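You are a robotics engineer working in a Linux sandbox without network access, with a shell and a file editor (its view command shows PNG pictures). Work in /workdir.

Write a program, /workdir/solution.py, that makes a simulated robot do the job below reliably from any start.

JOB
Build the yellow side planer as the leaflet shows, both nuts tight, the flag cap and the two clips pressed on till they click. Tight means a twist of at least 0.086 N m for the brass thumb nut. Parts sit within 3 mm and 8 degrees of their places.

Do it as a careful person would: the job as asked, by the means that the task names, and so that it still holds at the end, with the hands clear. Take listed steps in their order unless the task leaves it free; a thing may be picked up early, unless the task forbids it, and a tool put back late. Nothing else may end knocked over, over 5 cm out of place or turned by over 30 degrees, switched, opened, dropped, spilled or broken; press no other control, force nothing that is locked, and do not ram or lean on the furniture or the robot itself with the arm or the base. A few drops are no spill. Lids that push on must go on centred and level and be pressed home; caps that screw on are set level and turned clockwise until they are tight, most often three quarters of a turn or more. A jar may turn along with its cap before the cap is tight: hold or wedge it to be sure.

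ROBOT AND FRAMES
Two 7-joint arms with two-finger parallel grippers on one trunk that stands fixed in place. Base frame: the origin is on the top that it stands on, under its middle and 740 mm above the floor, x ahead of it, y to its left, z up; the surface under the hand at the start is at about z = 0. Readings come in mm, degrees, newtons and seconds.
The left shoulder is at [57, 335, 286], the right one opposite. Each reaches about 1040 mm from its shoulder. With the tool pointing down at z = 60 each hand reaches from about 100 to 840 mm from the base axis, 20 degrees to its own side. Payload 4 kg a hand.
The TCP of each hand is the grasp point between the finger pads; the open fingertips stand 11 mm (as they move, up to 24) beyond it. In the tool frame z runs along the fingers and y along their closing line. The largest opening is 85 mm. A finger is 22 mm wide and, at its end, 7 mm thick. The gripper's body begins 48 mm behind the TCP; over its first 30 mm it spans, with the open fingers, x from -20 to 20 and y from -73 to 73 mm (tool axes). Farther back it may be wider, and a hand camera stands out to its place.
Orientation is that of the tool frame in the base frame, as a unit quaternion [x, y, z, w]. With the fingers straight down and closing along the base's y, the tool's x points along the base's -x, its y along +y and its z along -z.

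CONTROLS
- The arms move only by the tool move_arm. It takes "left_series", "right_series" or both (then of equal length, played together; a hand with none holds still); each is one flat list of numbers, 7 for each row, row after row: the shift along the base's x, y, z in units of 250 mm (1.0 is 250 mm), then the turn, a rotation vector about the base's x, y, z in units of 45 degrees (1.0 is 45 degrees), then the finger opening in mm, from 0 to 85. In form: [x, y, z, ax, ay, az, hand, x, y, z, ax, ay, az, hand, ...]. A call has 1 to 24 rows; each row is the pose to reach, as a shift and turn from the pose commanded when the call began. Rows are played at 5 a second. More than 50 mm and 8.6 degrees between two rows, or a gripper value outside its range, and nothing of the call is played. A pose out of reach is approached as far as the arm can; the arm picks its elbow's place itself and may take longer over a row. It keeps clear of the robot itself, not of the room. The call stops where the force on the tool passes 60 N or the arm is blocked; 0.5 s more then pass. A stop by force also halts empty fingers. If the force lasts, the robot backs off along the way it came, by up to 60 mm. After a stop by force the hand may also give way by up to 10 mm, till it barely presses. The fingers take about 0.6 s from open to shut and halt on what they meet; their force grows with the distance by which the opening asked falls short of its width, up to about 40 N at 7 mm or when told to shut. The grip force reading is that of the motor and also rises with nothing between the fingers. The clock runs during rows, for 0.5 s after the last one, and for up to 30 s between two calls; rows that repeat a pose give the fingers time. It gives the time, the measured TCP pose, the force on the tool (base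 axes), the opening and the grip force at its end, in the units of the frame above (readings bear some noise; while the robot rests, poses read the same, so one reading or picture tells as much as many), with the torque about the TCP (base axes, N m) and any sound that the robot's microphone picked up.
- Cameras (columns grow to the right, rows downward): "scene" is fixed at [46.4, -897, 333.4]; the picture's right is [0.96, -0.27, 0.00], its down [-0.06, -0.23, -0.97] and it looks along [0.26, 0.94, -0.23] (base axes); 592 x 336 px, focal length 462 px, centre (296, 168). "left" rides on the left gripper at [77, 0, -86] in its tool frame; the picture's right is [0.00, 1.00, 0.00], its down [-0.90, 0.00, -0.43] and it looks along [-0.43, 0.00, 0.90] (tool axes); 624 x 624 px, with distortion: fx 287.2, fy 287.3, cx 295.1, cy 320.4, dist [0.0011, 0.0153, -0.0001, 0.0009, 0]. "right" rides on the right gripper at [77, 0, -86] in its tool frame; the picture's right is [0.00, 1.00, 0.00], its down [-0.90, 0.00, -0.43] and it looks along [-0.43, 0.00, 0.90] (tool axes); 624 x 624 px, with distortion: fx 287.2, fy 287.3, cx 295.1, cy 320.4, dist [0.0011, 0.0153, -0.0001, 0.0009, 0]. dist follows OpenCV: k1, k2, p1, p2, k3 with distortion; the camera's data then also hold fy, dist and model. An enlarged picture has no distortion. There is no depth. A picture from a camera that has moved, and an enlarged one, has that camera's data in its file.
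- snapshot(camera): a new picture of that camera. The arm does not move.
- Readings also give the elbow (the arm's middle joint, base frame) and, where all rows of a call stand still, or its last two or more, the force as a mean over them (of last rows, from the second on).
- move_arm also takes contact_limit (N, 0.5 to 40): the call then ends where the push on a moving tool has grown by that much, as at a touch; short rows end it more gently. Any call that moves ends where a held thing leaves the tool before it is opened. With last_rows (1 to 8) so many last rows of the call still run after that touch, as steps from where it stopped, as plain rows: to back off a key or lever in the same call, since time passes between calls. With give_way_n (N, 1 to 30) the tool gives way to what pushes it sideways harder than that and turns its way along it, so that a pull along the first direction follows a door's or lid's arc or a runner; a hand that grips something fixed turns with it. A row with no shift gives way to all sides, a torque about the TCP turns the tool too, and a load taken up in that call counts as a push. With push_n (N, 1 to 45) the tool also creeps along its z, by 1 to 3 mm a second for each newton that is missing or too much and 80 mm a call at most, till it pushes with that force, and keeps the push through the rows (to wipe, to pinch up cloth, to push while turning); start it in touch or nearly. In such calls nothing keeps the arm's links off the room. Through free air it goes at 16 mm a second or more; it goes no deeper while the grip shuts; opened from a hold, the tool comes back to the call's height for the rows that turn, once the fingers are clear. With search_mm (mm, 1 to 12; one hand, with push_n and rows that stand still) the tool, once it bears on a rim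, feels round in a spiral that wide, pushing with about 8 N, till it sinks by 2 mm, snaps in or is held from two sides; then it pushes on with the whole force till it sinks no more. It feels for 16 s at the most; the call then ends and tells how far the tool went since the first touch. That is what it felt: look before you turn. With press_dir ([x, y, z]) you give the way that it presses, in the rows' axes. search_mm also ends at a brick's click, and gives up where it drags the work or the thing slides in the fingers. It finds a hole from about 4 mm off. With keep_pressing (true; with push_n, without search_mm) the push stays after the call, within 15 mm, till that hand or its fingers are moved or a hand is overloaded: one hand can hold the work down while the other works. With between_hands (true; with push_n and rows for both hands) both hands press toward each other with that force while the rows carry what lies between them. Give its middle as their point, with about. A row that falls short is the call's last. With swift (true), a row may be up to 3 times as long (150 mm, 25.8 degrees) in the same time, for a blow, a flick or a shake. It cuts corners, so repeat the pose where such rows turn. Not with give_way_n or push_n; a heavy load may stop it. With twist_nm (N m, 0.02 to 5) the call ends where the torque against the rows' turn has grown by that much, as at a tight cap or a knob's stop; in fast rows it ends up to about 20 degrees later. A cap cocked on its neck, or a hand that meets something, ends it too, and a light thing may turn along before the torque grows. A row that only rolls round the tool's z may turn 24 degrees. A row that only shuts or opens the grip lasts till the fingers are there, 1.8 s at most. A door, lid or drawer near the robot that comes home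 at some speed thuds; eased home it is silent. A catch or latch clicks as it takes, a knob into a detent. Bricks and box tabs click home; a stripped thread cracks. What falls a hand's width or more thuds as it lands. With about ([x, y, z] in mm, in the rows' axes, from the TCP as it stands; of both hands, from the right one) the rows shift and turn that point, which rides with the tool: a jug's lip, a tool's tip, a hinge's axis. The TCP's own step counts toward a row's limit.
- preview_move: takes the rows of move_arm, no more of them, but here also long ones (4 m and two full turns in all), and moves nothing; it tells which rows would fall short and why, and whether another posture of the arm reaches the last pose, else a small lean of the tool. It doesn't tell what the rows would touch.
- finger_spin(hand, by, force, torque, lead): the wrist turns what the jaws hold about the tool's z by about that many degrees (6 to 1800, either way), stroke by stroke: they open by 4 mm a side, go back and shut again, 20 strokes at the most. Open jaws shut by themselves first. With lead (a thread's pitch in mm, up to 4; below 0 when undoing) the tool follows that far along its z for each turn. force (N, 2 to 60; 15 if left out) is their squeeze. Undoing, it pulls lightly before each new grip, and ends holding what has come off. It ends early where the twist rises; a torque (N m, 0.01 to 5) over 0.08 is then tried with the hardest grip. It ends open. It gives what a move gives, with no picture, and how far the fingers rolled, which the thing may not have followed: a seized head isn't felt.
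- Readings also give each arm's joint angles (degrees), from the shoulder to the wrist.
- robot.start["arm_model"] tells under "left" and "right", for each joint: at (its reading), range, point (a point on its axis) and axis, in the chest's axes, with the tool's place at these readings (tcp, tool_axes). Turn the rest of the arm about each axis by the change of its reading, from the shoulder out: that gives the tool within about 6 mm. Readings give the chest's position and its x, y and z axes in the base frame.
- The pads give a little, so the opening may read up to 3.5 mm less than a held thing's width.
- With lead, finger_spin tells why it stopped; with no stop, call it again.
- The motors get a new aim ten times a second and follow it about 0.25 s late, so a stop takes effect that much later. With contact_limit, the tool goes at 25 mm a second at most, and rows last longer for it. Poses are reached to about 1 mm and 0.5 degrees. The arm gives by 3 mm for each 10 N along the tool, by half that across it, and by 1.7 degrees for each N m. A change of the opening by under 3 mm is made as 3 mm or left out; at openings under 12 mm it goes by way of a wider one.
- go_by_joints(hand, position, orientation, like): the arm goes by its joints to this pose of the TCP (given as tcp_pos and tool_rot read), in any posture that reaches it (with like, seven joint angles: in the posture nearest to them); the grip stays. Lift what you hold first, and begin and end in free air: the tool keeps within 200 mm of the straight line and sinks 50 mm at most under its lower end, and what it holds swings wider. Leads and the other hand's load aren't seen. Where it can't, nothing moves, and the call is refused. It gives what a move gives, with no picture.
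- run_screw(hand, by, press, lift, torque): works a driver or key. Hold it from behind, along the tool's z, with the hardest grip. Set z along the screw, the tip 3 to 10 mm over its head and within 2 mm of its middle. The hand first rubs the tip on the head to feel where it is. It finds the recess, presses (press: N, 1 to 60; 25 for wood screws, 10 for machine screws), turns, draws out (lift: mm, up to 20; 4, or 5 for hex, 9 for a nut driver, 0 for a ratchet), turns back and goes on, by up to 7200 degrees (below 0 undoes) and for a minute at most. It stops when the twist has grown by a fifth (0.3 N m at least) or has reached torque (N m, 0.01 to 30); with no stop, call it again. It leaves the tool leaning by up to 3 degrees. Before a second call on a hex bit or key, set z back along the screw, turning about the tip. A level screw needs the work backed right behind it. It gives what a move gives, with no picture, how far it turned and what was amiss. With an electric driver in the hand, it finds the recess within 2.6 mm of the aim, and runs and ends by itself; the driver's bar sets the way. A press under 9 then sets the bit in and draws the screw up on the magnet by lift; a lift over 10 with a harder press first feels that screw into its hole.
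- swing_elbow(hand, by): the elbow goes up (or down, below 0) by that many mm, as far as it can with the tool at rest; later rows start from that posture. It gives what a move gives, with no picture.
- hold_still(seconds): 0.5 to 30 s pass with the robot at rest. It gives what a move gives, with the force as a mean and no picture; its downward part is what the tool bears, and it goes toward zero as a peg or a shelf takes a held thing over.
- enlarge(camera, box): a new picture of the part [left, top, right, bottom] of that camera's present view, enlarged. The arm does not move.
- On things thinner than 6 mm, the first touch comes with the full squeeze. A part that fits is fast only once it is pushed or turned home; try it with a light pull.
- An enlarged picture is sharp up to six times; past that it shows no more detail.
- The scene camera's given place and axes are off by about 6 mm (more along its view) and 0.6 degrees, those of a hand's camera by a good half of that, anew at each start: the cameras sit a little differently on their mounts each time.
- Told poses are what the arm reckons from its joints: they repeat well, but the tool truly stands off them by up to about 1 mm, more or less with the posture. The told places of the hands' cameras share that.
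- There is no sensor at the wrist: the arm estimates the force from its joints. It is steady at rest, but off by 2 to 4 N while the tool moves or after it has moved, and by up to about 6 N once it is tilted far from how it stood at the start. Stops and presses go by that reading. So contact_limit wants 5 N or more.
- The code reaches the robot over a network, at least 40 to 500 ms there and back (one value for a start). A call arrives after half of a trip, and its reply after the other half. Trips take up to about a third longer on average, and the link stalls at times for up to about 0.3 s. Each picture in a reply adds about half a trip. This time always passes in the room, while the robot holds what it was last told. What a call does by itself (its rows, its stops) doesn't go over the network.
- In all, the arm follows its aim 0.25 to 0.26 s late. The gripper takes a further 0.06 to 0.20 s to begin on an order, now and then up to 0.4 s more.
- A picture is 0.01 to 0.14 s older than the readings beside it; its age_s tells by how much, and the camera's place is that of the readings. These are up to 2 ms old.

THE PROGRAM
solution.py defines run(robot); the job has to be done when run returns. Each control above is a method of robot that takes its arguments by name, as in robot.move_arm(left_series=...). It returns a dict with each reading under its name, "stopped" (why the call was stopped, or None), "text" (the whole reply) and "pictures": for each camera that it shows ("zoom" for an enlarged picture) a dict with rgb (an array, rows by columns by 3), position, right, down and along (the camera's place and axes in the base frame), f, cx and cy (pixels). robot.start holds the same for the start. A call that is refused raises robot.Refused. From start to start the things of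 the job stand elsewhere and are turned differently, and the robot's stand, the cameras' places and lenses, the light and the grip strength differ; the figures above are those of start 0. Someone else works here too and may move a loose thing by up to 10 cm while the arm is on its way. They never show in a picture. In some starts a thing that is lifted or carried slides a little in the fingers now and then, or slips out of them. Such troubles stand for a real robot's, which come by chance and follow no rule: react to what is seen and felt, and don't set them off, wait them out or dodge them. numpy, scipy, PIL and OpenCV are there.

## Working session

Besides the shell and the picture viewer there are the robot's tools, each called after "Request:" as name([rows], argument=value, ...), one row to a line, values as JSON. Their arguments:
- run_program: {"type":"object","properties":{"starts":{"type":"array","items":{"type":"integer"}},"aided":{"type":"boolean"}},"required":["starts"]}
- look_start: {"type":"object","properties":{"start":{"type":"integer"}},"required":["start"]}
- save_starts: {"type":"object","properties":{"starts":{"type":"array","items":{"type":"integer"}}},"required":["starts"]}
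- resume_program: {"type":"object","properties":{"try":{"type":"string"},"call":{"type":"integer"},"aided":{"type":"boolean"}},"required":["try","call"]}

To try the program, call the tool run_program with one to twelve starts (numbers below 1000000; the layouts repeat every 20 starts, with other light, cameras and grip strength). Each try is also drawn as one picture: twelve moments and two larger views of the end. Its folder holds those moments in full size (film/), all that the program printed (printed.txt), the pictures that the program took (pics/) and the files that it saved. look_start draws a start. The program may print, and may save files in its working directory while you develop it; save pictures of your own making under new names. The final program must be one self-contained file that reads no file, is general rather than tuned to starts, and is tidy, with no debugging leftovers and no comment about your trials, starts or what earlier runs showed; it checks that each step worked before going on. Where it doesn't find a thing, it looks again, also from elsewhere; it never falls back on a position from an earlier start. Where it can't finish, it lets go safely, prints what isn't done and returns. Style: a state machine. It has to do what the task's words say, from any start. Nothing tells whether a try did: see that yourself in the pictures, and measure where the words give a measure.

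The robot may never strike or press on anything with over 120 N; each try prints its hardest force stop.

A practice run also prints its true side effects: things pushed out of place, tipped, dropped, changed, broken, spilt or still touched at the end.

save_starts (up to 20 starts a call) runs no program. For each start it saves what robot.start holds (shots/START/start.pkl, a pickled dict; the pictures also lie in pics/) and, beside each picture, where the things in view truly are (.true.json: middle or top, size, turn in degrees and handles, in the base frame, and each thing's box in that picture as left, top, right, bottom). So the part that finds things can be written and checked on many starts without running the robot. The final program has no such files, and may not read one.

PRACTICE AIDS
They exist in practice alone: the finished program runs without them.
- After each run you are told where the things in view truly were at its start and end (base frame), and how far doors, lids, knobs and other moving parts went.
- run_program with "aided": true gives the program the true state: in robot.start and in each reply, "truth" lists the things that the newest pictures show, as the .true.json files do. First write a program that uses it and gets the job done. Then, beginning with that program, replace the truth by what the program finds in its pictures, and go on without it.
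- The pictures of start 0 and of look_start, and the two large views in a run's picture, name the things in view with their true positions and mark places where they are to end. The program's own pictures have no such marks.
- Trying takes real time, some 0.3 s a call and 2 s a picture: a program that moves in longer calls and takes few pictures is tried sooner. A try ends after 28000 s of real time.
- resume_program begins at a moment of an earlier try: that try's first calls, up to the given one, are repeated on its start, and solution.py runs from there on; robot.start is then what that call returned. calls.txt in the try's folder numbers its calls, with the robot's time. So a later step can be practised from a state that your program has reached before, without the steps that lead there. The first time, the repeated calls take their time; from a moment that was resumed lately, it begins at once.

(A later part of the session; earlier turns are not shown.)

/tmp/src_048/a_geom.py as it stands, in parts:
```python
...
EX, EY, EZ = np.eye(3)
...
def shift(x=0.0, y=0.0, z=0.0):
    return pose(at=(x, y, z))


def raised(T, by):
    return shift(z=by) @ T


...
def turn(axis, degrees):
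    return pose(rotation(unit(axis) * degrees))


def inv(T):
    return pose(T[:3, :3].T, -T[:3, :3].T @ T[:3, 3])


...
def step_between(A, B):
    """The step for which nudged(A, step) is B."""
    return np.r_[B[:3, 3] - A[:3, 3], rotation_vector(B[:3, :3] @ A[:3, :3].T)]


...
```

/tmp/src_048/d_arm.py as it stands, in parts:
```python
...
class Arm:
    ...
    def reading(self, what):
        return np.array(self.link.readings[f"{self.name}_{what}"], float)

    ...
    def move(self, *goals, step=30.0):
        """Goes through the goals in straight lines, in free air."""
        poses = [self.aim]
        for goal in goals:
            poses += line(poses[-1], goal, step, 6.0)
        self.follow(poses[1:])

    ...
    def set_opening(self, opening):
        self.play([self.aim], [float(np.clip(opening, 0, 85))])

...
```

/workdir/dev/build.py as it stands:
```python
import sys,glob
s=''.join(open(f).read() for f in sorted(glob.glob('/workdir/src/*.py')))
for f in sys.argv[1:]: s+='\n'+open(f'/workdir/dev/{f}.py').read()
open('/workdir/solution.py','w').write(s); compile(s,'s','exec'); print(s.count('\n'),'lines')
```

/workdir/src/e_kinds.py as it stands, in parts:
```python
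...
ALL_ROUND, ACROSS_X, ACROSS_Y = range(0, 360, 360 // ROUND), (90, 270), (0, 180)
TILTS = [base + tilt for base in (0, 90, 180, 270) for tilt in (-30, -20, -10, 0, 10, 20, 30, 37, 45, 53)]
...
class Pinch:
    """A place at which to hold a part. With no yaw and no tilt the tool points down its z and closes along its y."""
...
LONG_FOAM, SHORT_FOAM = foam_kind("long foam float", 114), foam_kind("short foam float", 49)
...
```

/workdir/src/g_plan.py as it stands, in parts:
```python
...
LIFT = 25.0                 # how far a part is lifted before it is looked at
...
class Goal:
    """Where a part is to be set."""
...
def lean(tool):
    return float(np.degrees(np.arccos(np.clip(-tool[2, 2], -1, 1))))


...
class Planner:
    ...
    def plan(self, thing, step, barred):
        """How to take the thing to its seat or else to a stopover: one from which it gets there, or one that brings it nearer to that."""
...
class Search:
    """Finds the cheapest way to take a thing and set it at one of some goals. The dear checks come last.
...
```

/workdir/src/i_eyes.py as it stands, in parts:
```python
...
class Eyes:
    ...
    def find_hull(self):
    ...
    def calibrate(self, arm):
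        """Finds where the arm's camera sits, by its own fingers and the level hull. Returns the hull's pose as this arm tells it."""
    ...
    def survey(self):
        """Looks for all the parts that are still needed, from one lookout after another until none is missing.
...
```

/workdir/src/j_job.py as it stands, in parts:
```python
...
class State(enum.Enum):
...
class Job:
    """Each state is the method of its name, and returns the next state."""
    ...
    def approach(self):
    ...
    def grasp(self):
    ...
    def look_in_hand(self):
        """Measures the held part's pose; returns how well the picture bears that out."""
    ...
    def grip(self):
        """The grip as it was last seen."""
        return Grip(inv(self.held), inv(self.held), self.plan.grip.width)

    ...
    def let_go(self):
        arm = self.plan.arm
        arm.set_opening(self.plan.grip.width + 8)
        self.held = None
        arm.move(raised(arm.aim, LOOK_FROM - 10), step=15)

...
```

```bash
cd /workdir; cat > dev/exp17.py <<'E'
def run(robot):
    import time
    job = Job(robot)
    job.find_hull(); job.calibrate(); job.survey()
    world = job.world
    tally = collections.defaultdict(lambda: [0, 0])
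    for kind in (LONG_FOAM, SHORT_FOAM):
        for k in range(20):
            inset, squeeze = [(3, 9), (6, 9), (3, 6), (6, 6)][k % 4]
            off = (0 if inset == 3 else 25) if kind is LONG_FOAM else 10
            try:
                thing = next((t for t in world.loose if t.kind is kind), None)
                if thing is None:
                    job.survey(); continue
                kind.squeeze = squeeze
                kind.pinches = [Pinch(turn(EZ, yaw) @ shift(0, y, 14), ACROSS_X, 49, (inset,), TILTS[1:8]) for y in (off, -off) for yaw in ((0, 90) if kind is SHORT_FOAM else (0,))]
                home = Goal(thing.pose)
                job.plan = Search(job.planner, thing, [home]).run()
                if job.plan is None:
                    print("no plan", kind.name, inset); continue
                job.setbacks.clear()
                if job.approach() is not State.GRASP:
                    continue
                arm = job.plan.arm; thing = job.plan.thing
                key = kind.name[:5], inset, squeeze
                tally[key][0] += 1
                try:
                    job.grasp()
                    w, g = arm.width, arm.reading("finger_force")
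                    top = arm.aim
                    arm.move(raised(top, 30), shift(0, 30, 30) @ top, raised(top, 30), top, step=25)
                    job.look_in_hand()
                    d = step_between(inv(job.plan.grip.tool), job.held)
                    print(key, "ok lean", round(lean(top)), w, g, np.round(d, 1))
                    arm.move(raised(top, 2 - LIFT), step=12)
                    job.let_go()
                except Setback as e:
                    tally[key][1] += 1
                    print(key, "SLIP", arm.width, e)
                    arm.aim = arm.tool; job.held = None
                    arm.set_opening(61); arm.move(raised(arm.aim, 25))
                if thing not in world.loose:
                    world.loose.append(thing)
            except Setback as e:
                print("setback", e)
                for a in job.arms: a.aim = a.tool
                job.eyes.doubts.clear(); world.loose = [t for t in world.loose if t.kind is not kind]; job.survey()
    print("TALLY", dict(tally))
E
python3 dev/build.py exp17
```

```text
2686 lines
```

Request:
run_program(starts=[235,224,210,212], aided=true)

```text
start 235: the program ran to its end; ended at 751 s after 575 calls; force stops 0; side effects: none; picture: runs/049_start235/film.png
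truly, at the start (base frame, mm): ballast slug middle [176.0, 277.0, 7.0], turned 89.0 degrees; ballast slug middle [389.0, 199.0, 27.0], turned 11.0 degrees; ballast slug middle [182.0, 345.0, 9.0], turned 175.0 degrees; ballast slug middle [336.0, 189.0, 27.0], turned -44.0 degrees; short foam float middle [269.0, 341.0, 27.0], turned 178.0 degrees; long foam float middle [164.0, 202.0, 19.0], turned -180.0 degrees; planer cover middle [455.0, 255.0, 33.0], turned -90.0 degrees; tow arm middle [414.0, -148.0, 48.0], turned 166.0 degrees; tail bracket middle [493.0, -359.0, 34.0], turned -13.0 degrees; strike flag middle [376.0, -244.0, 31.0], turned -180.0 degrees; red release clip middle [316.0, -238.0, 25.0], turned -62.0 degrees; blue release clip middle [269.0, -303.0, 25.0], turned 23.0 degrees; brass thumb nut middle [491.0, -87.0, 25.0], turned -112.0 degrees; brass thumb nut middle [259.0, -17.0, 25.0], turned -85.0 degrees; flag cap middle [177.0, -78.0, 7.0], turned -85.0 degrees; planer hull middle [330.0, 10.0, 39.0], turned -90.0 degrees
truly, at the end (base frame, mm): ballast slug middle [176.0, 277.0, 7.0], turned 89.0 degrees; ballast slug middle [389.0, 199.0, 27.0], turned 11.0 degrees; ballast slug middle [182.0, 345.0, 9.0], turned 175.0 degrees; ballast slug middle [336.0, 189.0, 27.0], turned -44.0 degrees; short foam float middle [264.0, 333.0, 27.0], turned 177.0 degrees; long foam float middle [156.0, 197.0, 18.0], turned 178.0 degrees; planer cover middle [455.0, 255.0, 33.0], turned -90.0 degrees; tow arm middle [414.0, -148.0, 48.0], turned 166.0 degrees; tail bracket middle [493.0, -359.0, 34.0], turned -13.0 degrees; strike flag middle [376.0, -244.0, 31.0], turned -180.0 degrees; red release clip middle [316.0, -238.0, 25.0], turned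 -62.0 degrees; blue release clip middle [269.0, -303.0, 25.0], turned 23.0 degrees; brass thumb nut middle [491.0, -87.0, 25.0], turned -112.0 degrees; brass thumb nut middle [259.0, -17.0, 25.0], turned -85.0 degrees; planer hull middle [330.0, 10.0, 39.0], turned -90.0 degrees; planer project board middle [360.0, 10.0, 14.0], turned -90.0 degrees
 0.1 -0.2  0. ]
('long ', 6, 9) ok lean 0 41.2 3.8 [-1.5  0.2  2.6 -0.1 -0.6 -0. ]
('long ', 3, 6) ok lean 10 43.5 1.9 [-0.2  0.1  1.1 -0.  -0.3  0. ]
('long ', 6, 6) SLIP 42.8 the long foam float has slipped out of the fingers
('long ', 3, 9) ok lean 10 41.2 3.8 [-0.9  0.1  1.5  0.4 -0.1  0. ]
('long ', 6, 9) ok lean 0 41.2 2.7 [-1.2  0.1  1.7 -0.  -0.4 -0. ]
('long ', 3, 6) ok lean 10 44.1 2.0 [-0.3  0.1  1.6  0.2 -0.2  0. ]
('long ', 6, 6) ok lean 0 43.5 1.8 [-0.9  0.1  0.7  0.1 -0.4  0. ]
('short', 3, 9) SLIP 40.1 the left arm was stopped: stopped in row 4 (left hand): the held thing left the tool; the commanded pose is now the measured one
('short', 6, 9) ok lean 10 41.6 3.4 [ 0.1 -0.4 -0.2 -0.3  0.7 -0. ]
('short', 3, 6) ok lean 10 44.1 1.8 [ 0.4 -0.3  0.7  0.2  0.2  0. ]
('short', 6, 6) ok lean 10 43.5 2.4 [-0.5  0.1  1.5 -0.  -0.6  0.1]
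('short', 3, 9) SLIP 40.5 the left arm was stopped: stopped in row 2 (left hand): the held thing left the tool; the commanded pose is now the measured one
('short', 6, 9) SLIP 41.6 the left arm was stopped: stopped in row 2 (left hand): the held thing left the tool; the commanded pose is now the measured one
('short', 3, 6) ok lean 10 44.1 2.0 [-0.2 -0.3  0.6  0.3  0.   0.1]
('short', 6, 6) ok lean 10 43.5 2.0 [-0.3  0.   1.   0.3 -0.6  0.1]
('short', 3, 9) ok lean 10 40.9 3.8 [ 0.3 -0.4  0.5  0.2  0.4  0. ]
('short', 6, 9) ok lean 10 40.9 3.5 [ 0.3 -0.4  0.5  0.1  0.6  0.1]
('short', 3, 6) ok lean 10 42.4 2.7 [-1.3 -0.   2.   0.4 -1.1  0.2]
('short', 6, 6) SLIP 44.5 the left arm was stopped: stopped in row 3 (left hand): the held thing left the tool; the commanded pose is now the measured one
('short', 3, 9) SLIP 40.5 the left arm was stopped: stopped in row 4 (left hand): the held thing left the tool; the commanded pose is now the measured one
('short', 6, 9) ok lean 10 40.9 4.3 [ 0.4 -0.4  0.5  0.   0.5  0.1]
('short', 3, 6) ok lean 10 43.1 2.1 [ 0.3 -0.1  1.   0.2 -0.2  0.2]
('short', 6, 6) ok lean 10 44.1 1.7 [ 1.2 -0.4  0.2  0.1  0.5  0.1]
('short', 3, 9) ok lean 10 41.2 3.7 [ 0.6 -0.4  0.9  0.   0.2 -0. ]
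('short', 6, 9) ok lean 10 41.2 3.0 [ 1.  -0.3  0.1  0.   0.8  0.1]
('short', 3, 6) ok lean 10 44.1 2.0 [ 2.3 -0.6 -1.  -0.2  1.9 -0.2]
('short', 6, 6) ok lean 11 43.5 1.9 [ 0.6 -0.3  0.1  0.1  0.8 -0. ]
TALLY {('long ', 3, 9): [5, 1], ('long ', 6, 9): [5, 0], ('long ', 3, 6): [5, 0], ('long ', 6, 6): [5, 2], ('short', 3, 9): [5, 3], ('short', 6, 9): [5, 1], ('short', 3, 6): [5, 0], ('short', 6, 6): [5, 1]}

start 224: the program ran to its end; ended at 676 s after 535 calls; force stops 0; side effects: none; picture: runs/049_start224/film.png
truly, at the start (base frame, mm): ballast slug middle [168.0, 150.0, 9.0], turned -2.0 degrees; ballast slug middle [273.0, 238.0, 27.0], turned 59.0 degrees; ballast slug middle [211.0, 276.0, 27.0], turned -62.0 degrees; ballast slug middle [152.0, 217.0, 9.0], turned -84.0 degrees; short foam float middle [335.0, 300.0, 27.0], turned -90.0 degrees; long foam float middle [335.0, 180.0, 27.0], turned -90.0 degrees; planer cover middle [455.0, 205.0, 33.0], turned -90.0 degrees; tow arm middle [321.0, -199.0, 48.0], turned -4.0 degrees; tail bracket middle [315.0, -346.0, 34.0], turned -60.0 degrees; strike flag middle [376.0, -294.0, 31.0], turned -180.0 degrees; red release clip middle [178.0, -275.0, 7.0], turned 137.0 degrees; blue release clip middle [192.0, -380.0, 16.0], turned -117.0 degrees; brass thumb nut middle [400.0, 11.0, 25.0], turned -171.0 degrees; brass thumb nut middle [224.0, -164.0, 25.0], turned -176.0 degrees; flag cap middle [245.0, -196.0, 24.0], turned -54.0 degrees; planer hull middle [330.0, -40.0, 39.0], turned -90.0 degrees
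truly, at the end (base frame, mm): short foam float middle [328.0, 297.0, 27.0], turned -90.0 degrees; long foam float middle [327.0, 187.0, 27.0], turned -88.0 degrees; planer cover middle [455.0, 205.0, 33.0], turned -90.0 degrees; tow arm middle [321.0, -199.0, 48.0], turned -4.0 degrees; tail bracket middle [315.0, -346.0, 34.0], turned -60.0 degrees; strike flag middle [376.0, -294.0, 31.0], turned -180.0 degrees; red release clip middle [178.0, -275.0, 7.0], turned 137.0 degrees; blue release clip middle [182.0, -396.0, 8.0], turned -36.0 degrees; brass thumb nut middle [400.0, 11.0, 25.0], turned -171.0 degrees; brass thumb nut middle [224.0, -164.0, 25.0], turned -177.0 degrees; flag cap middle [245.0, -196.0, 24.0], turned -54.0 degrees; planer project board middle [360.0, -40.0, 14.0], turned -90.0 degrees; planer hull middle [330.0, -40.0, 39.0], turned -90.0 degrees
9  0. ]
('long ', 3, 6) ok lean 0 44.2 1.3 [-0.7  0.1  0.9 -0.2 -0.6 -0.1]
('long ', 6, 6) ok lean 0 43.5 2.2 [-1.1 -0.   1.7 -0.  -0.5  0. ]
('long ', 3, 9) SLIP 39.7 the left arm was stopped: stopped in row 4 (left hand): the held thing left the tool; the commanded pose is now the measured one
('long ', 6, 9) ok lean 0 41.3 3.9 [-1.3 -0.1  1.5  0.5 -1.   0.1]
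('long ', 3, 6) ok lean 0 43.5 2.0 [-0.5  0.   0.4 -0.1 -0.8 -0. ]
('long ', 6, 6) ok lean 0 43.5 2.3 [-1.4 -0.   0.8  0.1 -0.1 -0. ]
('long ', 3, 9) ok lean 0 39.7 4.6 [-0.7 -0.   2.4  0.1 -0.7 -0. ]
('long ', 6, 9) ok lean 0 40.0 5.0 [-2.  -0.   2.9  0.2 -0.5 -0. ]
('long ', 3, 6) ok lean 0 41.6 3.6 [-0.6 -0.   1.   0.  -0.7 -0. ]
('long ', 6, 6) ok lean 0 43.2 2.5 [-1.3 -0.   1.   0.2 -0.2 -0. ]
('short', 3, 9) ok lean 0 41.3 3.2 [-0.9  0.1  2.4 -0.2 -2.5  0.1]
('short', 6, 9) SLIP 41.3 the left arm was stopped: stopped in row 3 (left hand): the held thing left the tool; the commanded pose is now the measured one
('short', 3, 6) ok lean 0 43.5 1.5 [-0.1  0.   1.2  0.1 -0.6  0. ]
('short', 6, 6) SLIP 42.9 the short foam float has slipped out of the fingers
('short', 3, 9) ok lean 0 41.3 3.9 [ 0.6 -0.4  0.6 -0.   0.6 -0.1]
('short', 6, 9) ok lean 0 41.3 4.0 [ 0.3 -0.4 -0.1 -0.1  1.3 -0.1]
('short', 3, 6) ok lean 0 43.5 1.7 [-0.1  0.   1.4  0.1 -0.2  0. ]
('short', 6, 6) ok lean 0 42.2 3.1 [-0.5  0.   1.2  0.1 -0.   0. ]
('short', 3, 9) ok lean 1 41.3 4.1 [-0.5 -0.1  3.   0.3  1.4  0.2]
('short', 6, 9) ok lean 1 41.3 3.5 [ 0.1 -0.4  0.5  0.1  1.   0. ]
('short', 3, 6) ok lean 1 43.5 1.7 [-0.3  0.   1.1  0.1  0.2  0. ]
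('short', 6, 6) ok lean 1 44.2 2.3 [ 0.4 -0.3  0.1  0.1  0.6  0. ]
('short', 3, 9) ok lean 1 41.3 3.7 [ 0.1 -0.4  1.   0.   1.  -0.1]
('short', 6, 9) ok lean 1 41.3 3.4 [-1.3  0.   2.8  0.2 -1.3  0. ]
('short', 3, 6) ok lean 1 41.9 2.4 [ 0.1 -0.3  0.2  0.1  0.5 -0. ]
('short', 6, 6) ok lean 1 43.5 2.4 [-1.   0.   2.3  0.2 -1.2  0. ]
('short', 3, 9) ok lean 1 39.0 4.4 [-0.5 -0.   1.3  0.2  0.1  0. ]
('short', 6, 9) ok lean 1 41.3 3.0 [ 0.5 -0.3  0.8  0.1  1.5  0. ]
('short', 3, 6) SLIP 43.5 the left arm was stopped: stopped in row 2 (left hand): the held thing left the tool; the commanded pose is now the measured one
('short', 6, 6) ok lean 1 42.9 2.5 [-1.1  0.1  1.4 -0.  -0.8 -0.2]
TALLY {('long ', 3, 9): [5, 1], ('long ', 6, 9): [5, 0], ('long ', 3, 6): [5, 1], ('long ', 6, 6): [5, 1], ('short', 3, 9): [5, 0], ('short', 6, 9): [5, 1], ('short', 3, 6): [5, 1], ('short', 6, 6): [5, 1]}

start 210: the program ran to its end; ended at 694 s after 536 calls; force stops 0; side effects: none; picture: runs/049_start210/film.png
truly, at the start (base frame, mm): ballast slug middle [193.0, 242.0, 9.0], turned 179.0 degrees; ballast slug middle [201.0, 349.0, 9.0], turned -37.0 degrees; ballast slug middle [236.0, 338.0, 27.0], turned -180.0 degrees; ballast slug middle [201.0, 286.0, 9.0], turned 171.0 degrees; short foam float middle [306.0, 331.0, 27.0], turned 9.0 degrees; long foam float middle [321.0, 233.0, 27.0], turned -90.0 degrees; planer cover middle [450.0, 287.0, 33.0], turned 84.0 degrees; tow arm middle [487.0, 41.0, 48.0], turned 88.0 degrees; tail bracket middle [309.0, -314.0, 34.0], turned 81.0 degrees; strike flag middle [377.0, -244.0, 31.0], turned -180.0 degrees; red release clip middle [259.0, -56.0, 25.0], turned 140.0 degrees; blue release clip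 middle [199.0, -363.0, 8.0], turned -102.0 degrees; brass thumb nut middle [443.0, -76.0, 25.0], turned -27.0 degrees; brass thumb nut middle [261.0, -93.0, 25.0], turned -96.0 degrees; flag cap middle [182.0, -262.0, 6.0], turned 73.0 degrees; planer hull middle [330.0, 10.0, 39.0], turned -90.0 degrees
truly, at the end (base frame, mm): ballast slug middle [193.0, 242.0, 9.0], turned 179.0 degrees; ballast slug middle [201.0, 349.0, 9.0], turned -37.0 degrees; ballast slug middle [236.0, 338.0, 27.0], turned -180.0 degrees; ballast slug middle [201.0, 286.0, 9.0], turned 171.0 degrees; short foam float middle [306.0, 330.0, 27.0], turned 12.0 degrees; long foam float middle [259.0, 226.0, 27.0], turned -98.0 degrees; planer cover middle [450.0, 287.0, 33.0], turned 84.0 degrees; tow arm middle [487.0, 41.0, 48.0], turned 88.0 degrees; tail bracket middle [309.0, -314.0, 34.0], turned 81.0 degrees; strike flag middle [377.0, -244.0, 31.0], turned -180.0 degrees; red release clip middle [259.0, -56.0, 25.0], turned 140.0 degrees; blue release clip middle [199.0, -363.0, 8.0], turned -102.0 degrees; brass thumb nut middle [443.0, -76.0, 25.0], turned -27.0 degrees; brass thumb nut middle [261.0, -93.0, 25.0], turned -96.0 degrees; flag cap middle [182.0, -262.0, 6.0], turned 73.0 degrees; planer project board middle [360.0, 10.0, 14.0], turned -90.0 degrees
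3, 6) SLIP 61.6 the fingers met something on their way down to the long foam float
setback the long foam float is not where it was seen
('long ', 3, 9) ok lean 0 41.3 1.7 [-0.7  0.1  2.5  0.4 -0.6 -0.1]
('long ', 6, 9) ok lean 0 38.4 4.9 [ 0.4  0.2  2.1  0.2 -1.  -0.1]
('long ', 3, 6) ok lean 0 43.5 1.8 [-0.4 -0.   1.1  0.4  0.1  0.2]
('long ', 6, 6) ok lean 0 43.2 1.8 [ 0.5  0.1  0.7  0.2 -0.5  0. ]
('long ', 3, 9) ok lean 0 41.3 2.9 [-0.5  0.2  2.8  0.1 -1.  -0.1]
('long ', 6, 9) ok lean 0 40.8 3.1 [ 0.1  0.1  2.3  0.3 -0.8  0. ]
('long ', 3, 6) ok lean 0 41.9 2.3 [-0.7  0.2  2.  -0.  -0.8 -0. ]
('long ', 6, 6) ok lean 0 43.5 1.5 [ 0.2  0.1  1.4  0.1 -0.4  0.1]
('short', 3, 9) ok lean 10 41.3 2.0 [ 0.3 -0.4  0.1 -0.4  1.   0.3]
('short', 6, 9) ok lean 10 40.8 2.8 [ 0.7 -0.5  0.3 -0.3  1.1  0.2]
('short', 3, 6) ok lean 10 41.9 2.0 [ 0.  -0.5  0.2  0.2  1.2  0.2]
('short', 6, 6) ok lean 10 43.2 2.3 [-0.5 -0.1  0.8  0.3  0.1  0.4]
('short', 3, 9) ok lean 10 41.3 2.5 [ 0.7 -0.5  0.3  0.1  1.1  0.3]
('short', 6, 9) ok lean 10 40.8 2.5 [ 0.8 -0.4  0.5  0.   1.   0.3]
('short', 3, 6) ok lean 10 41.9 2.0 [-0.3 -0.1  1.   0.3  0.3  0.3]
('short', 6, 6) ok lean 10 43.5 1.8 [-0.5 -0.   0.9  0.2 -0.3  0.4]
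('short', 3, 9) SLIP 40.8 the left arm was stopped: stopped in row 4 (left hand): the held thing left the tool; the commanded pose is now the measured one
('short', 6, 9) ok lean 10 40.3 3.4 [ 0.  -0.3  0.5  0.1  0.9  0.3]
('short', 3, 6) ok lean 10 43.2 2.3 [ 0.1 -0.3  0.1  0.2  0.7  0.3]
('short', 6, 6) ok lean 10 43.5 1.6 [ 0.  -0.   0.9  0.3 -0.   0.3]
('short', 3, 9) ok lean 10 40.8 3.1 [-0.2 -0.5 -0.5  0.1  0.9  0.2]
('short', 6, 9) SLIP 41.3 the left arm was stopped: stopped in row 4 (left hand): the held thing left the tool; the commanded pose is now the measured one
('short', 3, 6) ok lean 10 43.5 1.7 [ 0.1 -0.   0.9  0.2  0.3  0.4]
('short', 6, 6) ok lean 10 41.9 2.5 [-0.  -0.1  0.6  0.2  0.5  0.5]
('short', 3, 9) ok lean 10 40.8 2.8 [ 0.7 -0.4  0.7  0.2  0.5  0.2]
('short', 6, 9) SLIP 40.8 the left arm was stopped: stopped in row 3 (left hand): the held thing left the tool; the commanded pose is now the measured one
('short', 3, 6) ok lean 10 43.2 2.3 [ 0.2 -0.4 -0.3  0.1  1.3  0.1]
('short', 6, 6) ok lean 10 43.5 1.3 [-0.2  0.   0.4  0.3  0.2  0.2]
TALLY {('long ', 3, 9): [5, 0], ('long ', 6, 9): [5, 0], ('long ', 3, 6): [5, 1], ('long ', 6, 6): [4, 0], ('short', 3, 9): [5, 1], ('short', 6, 9): [5, 2], ('short', 3, 6): [5, 0], ('short', 6, 6): [5, 0]}

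start 212: the program ran to its end; ended at 910 s after 566 calls; force stops 0; side effects: none; picture: runs/049_start212/film.png
truly, at the start (base frame, mm): ballast slug middle [331.0, 290.0, 27.0], turned 162.0 degrees; ballast slug middle [166.0, 219.0, 27.0], turned -123.0 degrees; ballast slug middle [144.0, 291.0, 9.0], turned 24.0 degrees; ballast slug middle [165.0, 184.0, 27.0], turned 173.0 degrees; short foam float middle [104.0, 212.0, 9.0], turned -16.0 degrees; long foam float middle [285.0, 180.0, 27.0], turned -90.0 degrees; planer cover middle [405.0, 205.0, 33.0], turned -90.0 degrees; tow arm middle [407.0, -175.0, 48.0], turned 43.0 degrees; tail bracket middle [486.0, -406.0, 25.0], turned 1.0 degrees; strike flag middle [327.0, -294.0, 31.0], turned -180.0 degrees; red release clip middle [216.0, -253.0, 25.0], turned -10.0 degrees; blue release clip middle [142.0, -378.0, 7.0], turned 150.0 degrees; brass thumb nut middle [351.0, 51.0, 25.0], turned -148.0 degrees; brass thumb nut middle [104.0, -171.0, 7.0], turned -139.0 degrees; flag cap middle [138.0, -215.0, 6.0], turned 50.0 degrees; planer hull middle [280.0, -40.0, 39.0], turned -90.0 degrees
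truly, at the end (base frame, mm): ballast slug middle [331.0, 290.0, 27.0], turned 162.0 degrees; ballast slug middle [166.0, 219.0, 27.0], turned -123.0 degrees; ballast slug middle [144.0, 291.0, 9.0], turned 24.0 degrees; ballast slug middle [165.0, 184.0, 27.0], turned 173.0 degrees; short foam float middle [98.0, 222.0, 9.0], turned -16.0 degrees; long foam float middle [284.0, 188.0, 27.0], turned -90.0 degrees; planer cover middle [405.0, 205.0, 33.0], turned -90.0 degrees; tail bracket middle [486.0, -406.0, 24.0], turned 0.0 degrees; strike flag middle [327.0, -294.0, 31.0], turned -180.0 degrees; brass thumb nut middle [351.0, 51.0, 25.0], turned -148.0 degrees; brass thumb nut middle [104.0, -171.0, 7.0], turned -139.0 degrees; planer hull middle [280.0, -40.0, 39.0], turned -90.0 degrees; planer project board middle [310.0, -40.0, 14.0], turned -90.0 degrees
  0.   2.4  0.1 -0.7  0.1]
('long ', 3, 9) ok lean 10 37.9 4.5 [-0.7  0.   2.   0.1 -0.5  0.1]
('long ', 6, 9) ok lean 0 38.4 3.7 [-1.7  0.   2.3 -0.1 -0.9  0.1]
('long ', 3, 6) ok lean 10 42.0 2.6 [-0.5  0.1  1.8 -0.  -0.7 -0. ]
('long ', 6, 6) SLIP 43.2 the long foam float has slipped out of the fingers
('long ', 3, 9) ok lean 10 39.6 3.4 [ 0.1 -0.   1.9  0.3 -0.2  0.1]
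('long ', 6, 9) ok lean 0 40.0 2.7 [-0.9 -0.   2.  -0.   0.   0.1]
('long ', 3, 6) ok lean 10 43.6 2.0 [-0.5  0.1  1.1 -0.  -0.7  0. ]
('long ', 6, 6) ok lean 10 42.0 1.6 [-1.2  0.   1.6  0.  -0.5  0.1]
('long ', 3, 9) ok lean 10 38.9 3.4 [-0.4  0.   1.7  0.1 -0.8  0.1]
('long ', 6, 9) ok lean 10 37.9 4.9 [-1.6  0.   2.6 -0.  -0.7  0.1]
('long ', 3, 6) ok lean 10 40.8 2.9 [-0.4  0.   1.4  0.  -0.6  0.1]
('long ', 6, 6) ok lean 10 43.2 1.8 [-1.   0.   1.1 -0.1 -0.3  0. ]
('short', 3, 9) ok lean 20 40.0 3.3 [ 0.1 -0.4  0.3 -0.1  1.4  0.1]
('short', 6, 9) ok lean 20 38.9 4.4 [-1.7  0.2  4.5  0.1 -1.1  0.5]
('short', 3, 6) ok lean 20 40.4 3.3 [-2.2  0.1  3.2 -0.2 -0.7  0.2]
('short', 6, 6) ok lean 20 41.5 2.1 [0.1 0.3 0.4 0.3 1.1 0.1]
('short', 3, 9) ok lean 20 38.9 3.9 [-2.3  0.   4.8 -0.1 -1.1  0.2]
('short', 6, 9) ok lean 20 39.1 4.0 [ 0.8 -0.4  0.2  0.3  1.  -0. ]
('short', 3, 6) ok lean 20 42.8 1.6 [-0.4 -0.5 -0.4  0.1  1.   0.1]
('short', 6, 6) ok lean 20 42.0 1.8 [-1.3 -0.   2.4  0.1 -0.8  0.2]
('short', 3, 9) ok lean 20 40.8 3.6 [ 0.4 -0.5  0.1  0.2  1.   0.1]
('short', 6, 9) ok lean 20 38.4 4.4 [-0.  -0.5 -0.3  0.1  1.2  0.2]
('short', 3, 6) ok lean 20 41.5 3.2 [ 0.   0.   0.1 -0.1  0.9 -0. ]
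('short', 6, 6) ok lean 20 41.2 2.3 [ 0.9 -0.5 -0.3  0.2  1.2  0.1]
('short', 3, 9) ok lean 20 39.6 3.9 [ 0.2 -0.5 -0.   0.1  1.3  0.1]
('short', 6, 9) ok lean 20 39.6 3.7 [ 0.5 -0.4  0.6  0.2  1.1  0.2]
('short', 3, 6) ok lean 20 41.5 2.4 [ 0.1 -0.5  0.3  0.2  1.4  0. ]
('short', 6, 6) ok lean 20 42.8 1.6 [ 0.7 -0.5 -0.1 -0.1  0.9  0.1]
('short', 3, 9) SLIP 42.0 the right arm was stopped: stopped in row 3 (right hand): the held thing left the tool; the commanded pose is now the measured one
('short', 6, 9) ok lean 20 40.4 2.5 [-0.1  0.1  1.2 -0.2  0.6 -0.1]
('short', 3, 6) ok lean 20 42.4 1.8 [ 0.4 -0.5  0.2  0.1  1.3  0.2]
('short', 6, 6) ok lean 20 40.8 3.1 [ 0.  -0.4  0.2  0.2  1.4  0.1]
TALLY {('long ', 3, 9): [5, 0], ('long ', 6, 9): [5, 0], ('long ', 3, 6): [5, 0], ('long ', 6, 6): [5, 1], ('short', 3, 9): [5, 1], ('short', 6, 9): [5, 0], ('short', 3, 6): [5, 0], ('short', 6, 6): [5, 0]}
```

```bash
cd /workdir; ls runs/049_start235 | head; head -c 1500 runs/049_start235/calls.txt; echo; grep -h "SLIP" runs/049*/printed.txt | cut -c1-130; grep -h " 6) ok" runs/049*/printed.txt | awk '{for(i=1;i<=NF;i++) if($i=="lean") print $(i+3)}' | sort -n | head -8 | tr '\n' ' '
```

```text
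calls.txt
film
film.png
pics
printed.txt
solution.py
1 7.6 s go_by_joints
2 23.3 s go_by_joints
3 23.4 s enlarge
4 23.6 s enlarge
5 26.3 s go_by_joints
6 27.7 s move_arm
7 27.8 s enlarge
8 29.1 s move_arm
9 36.4 s go_by_joints
10 43.7 s go_by_joints
11 45.1 s move_arm
12 45.2 s enlarge
13 46.5 s move_arm
14 53.8 s go_by_joints
15 61.7 s go_by_joints
16 61.8 s enlarge
17 62.0 s enlarge
18 62.2 s enlarge
19 62.9 s enlarge
20 63.4 s enlarge
21 63.9 s enlarge
22 64.6 s enlarge
23 65.3 s enlarge
24 66.2 s enlarge
25 68.3 s enlarge
26 70.2 s enlarge
27 72.1 s enlarge
28 74.6 s enlarge
29 76.5 s enlarge
30 77.8 s enlarge
31 88.1 s go_by_joints
32 96.7 s go_by_joints
33 96.8 s enlarge
34 97.1 s enlarge
35 97.6 s enlarge
36 98.2 s enlarge
37 98.8 s enlarge
38 102.6 s move_arm
39 114.6 s go_by_joints
40 116.1 s move_arm
41 116.2 s enlarge
42 118.3 s move_arm
43 118.4 s enlarge
44 119.6 s move_arm
45 121.2 s move_arm
46 123.5 s move_arm
47 124.7 s move_arm
48 126.1 s move_arm
49 126.2 s enlarge
50 129.4 s move_arm
51 129.6 s enlarge
52 130.7 s move_arm
53 131.7 s move_arm
54 132.8 s move_arm
55 134.5 s move_arm
56 135.8 s go_by_joints
57 137.4 s move_arm
58 137.5 s enlarge
59 139.4 s move_arm
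60 139.5 s enlarge
61 140.8 s move_arm
62 142.3 s move_arm
63 144.7 s move_arm
64 146.2 s move_arm
65 147.6 s move_arm
66 147.7 s enlarge
67 150.9 s move_arm
68 151.0 s enlarge
69 152.1 s move_arm
70 153.1 s move_arm
71 154.3 s move_arm
72 155.6 s move_arm
73 155.7 s enlarge
74 157.8 s move_arm
75 157.9 s enlarge
76 159.2 s move_arm
77 160.6 s move_a
('long ', 3, 6) SLIP 61.6 the fingers met something on their way down to the long foam float
('short', 3, 9) SLIP 40.8 the left arm was stopped: stopped in row 4 (left hand): the held thing left the tool; the commanded pose
('short', 6, 9) SLIP 41.3 the left arm was stopped: stopped in row 4 (left hand): the held thing left the tool; the commanded pose
('short', 6, 9) SLIP 40.8 the left arm was stopped: stopped in row 3 (left hand): the held thing left the tool; the commanded pose
('long ', 6, 6) SLIP 43.2 the long foam float has slipped out of the fingers
('short', 3, 9) SLIP 42.0 the right arm was stopped: stopped in row 3 (right hand): the held thing left the tool; the commanded po
('long ', 3, 6) SLIP 43.2 the left arm was stopped: stopped in row 4 (left hand): the held thing left the tool; the commanded pose
('long ', 6, 6) SLIP 42.9 the left arm was stopped: stopped in row 4 (left hand): the held thing left the tool; the commanded pose
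('long ', 3, 9) SLIP 39.7 the left arm was stopped: stopped in row 4 (left hand): the held thing left the tool; the commanded pose
('short', 6, 9) SLIP 41.3 the left arm was stopped: stopped in row 3 (left hand): the held thing left the tool; the commanded pose
('short', 6, 6) SLIP 42.9 the short foam float has slipped out of the fingers
('short', 3, 6) SLIP 43.5 the left arm was stopped: stopped in row 2 (left hand): the held thing left the tool; the commanded pose
('long ', 3, 9) SLIP 40.9 the right arm was stopped: stopped in row 4 (right hand): the held thing left the tool; the commanded po
('long ', 6, 6) SLIP 44.1 the right arm was stopped: stopped in row 2 (right hand): the held thing left the tool; the commanded po
('long ', 6, 6) SLIP 42.8 the long foam float has slipped out of the fingers
('short', 3, 9) SLIP 40.1 the left arm was stopped: stopped in row 4 (left hand): the held thing left the tool; the commanded pose
('short', 3, 9) SLIP 40.5 the left arm was stopped: stopped in row 2 (left hand): the held thing left the tool; the commanded pose
('short', 6, 9) SLIP 41.6 the left arm was stopped: stopped in row 2 (left hand): the held thing left the tool; the commanded pose
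('short', 6, 6) SLIP 44.5 the left arm was stopped: stopped in row 3 (left hand): the held thing left the tool; the commanded pose
('short', 3, 9) SLIP 40.5 the left arm was stopped: stopped in row 4 (left hand): the held thing left the tool; the commanded pose
1.3 1.3 1.5 1.5 1.5 1.6 1.6 1.6 
```

```bash
cd /workdir; python3 dev/build.py; cp solution.py /tmp/solution_050.py; cp -r src /tmp/src_050; tail -5 solution.py; md5sum solution.py
```

```text
2637 lines
        return State.END


def run(robot):
    Job(robot).run()
88c411b858564ae1b64f2f3f637e733e  solution.py
```

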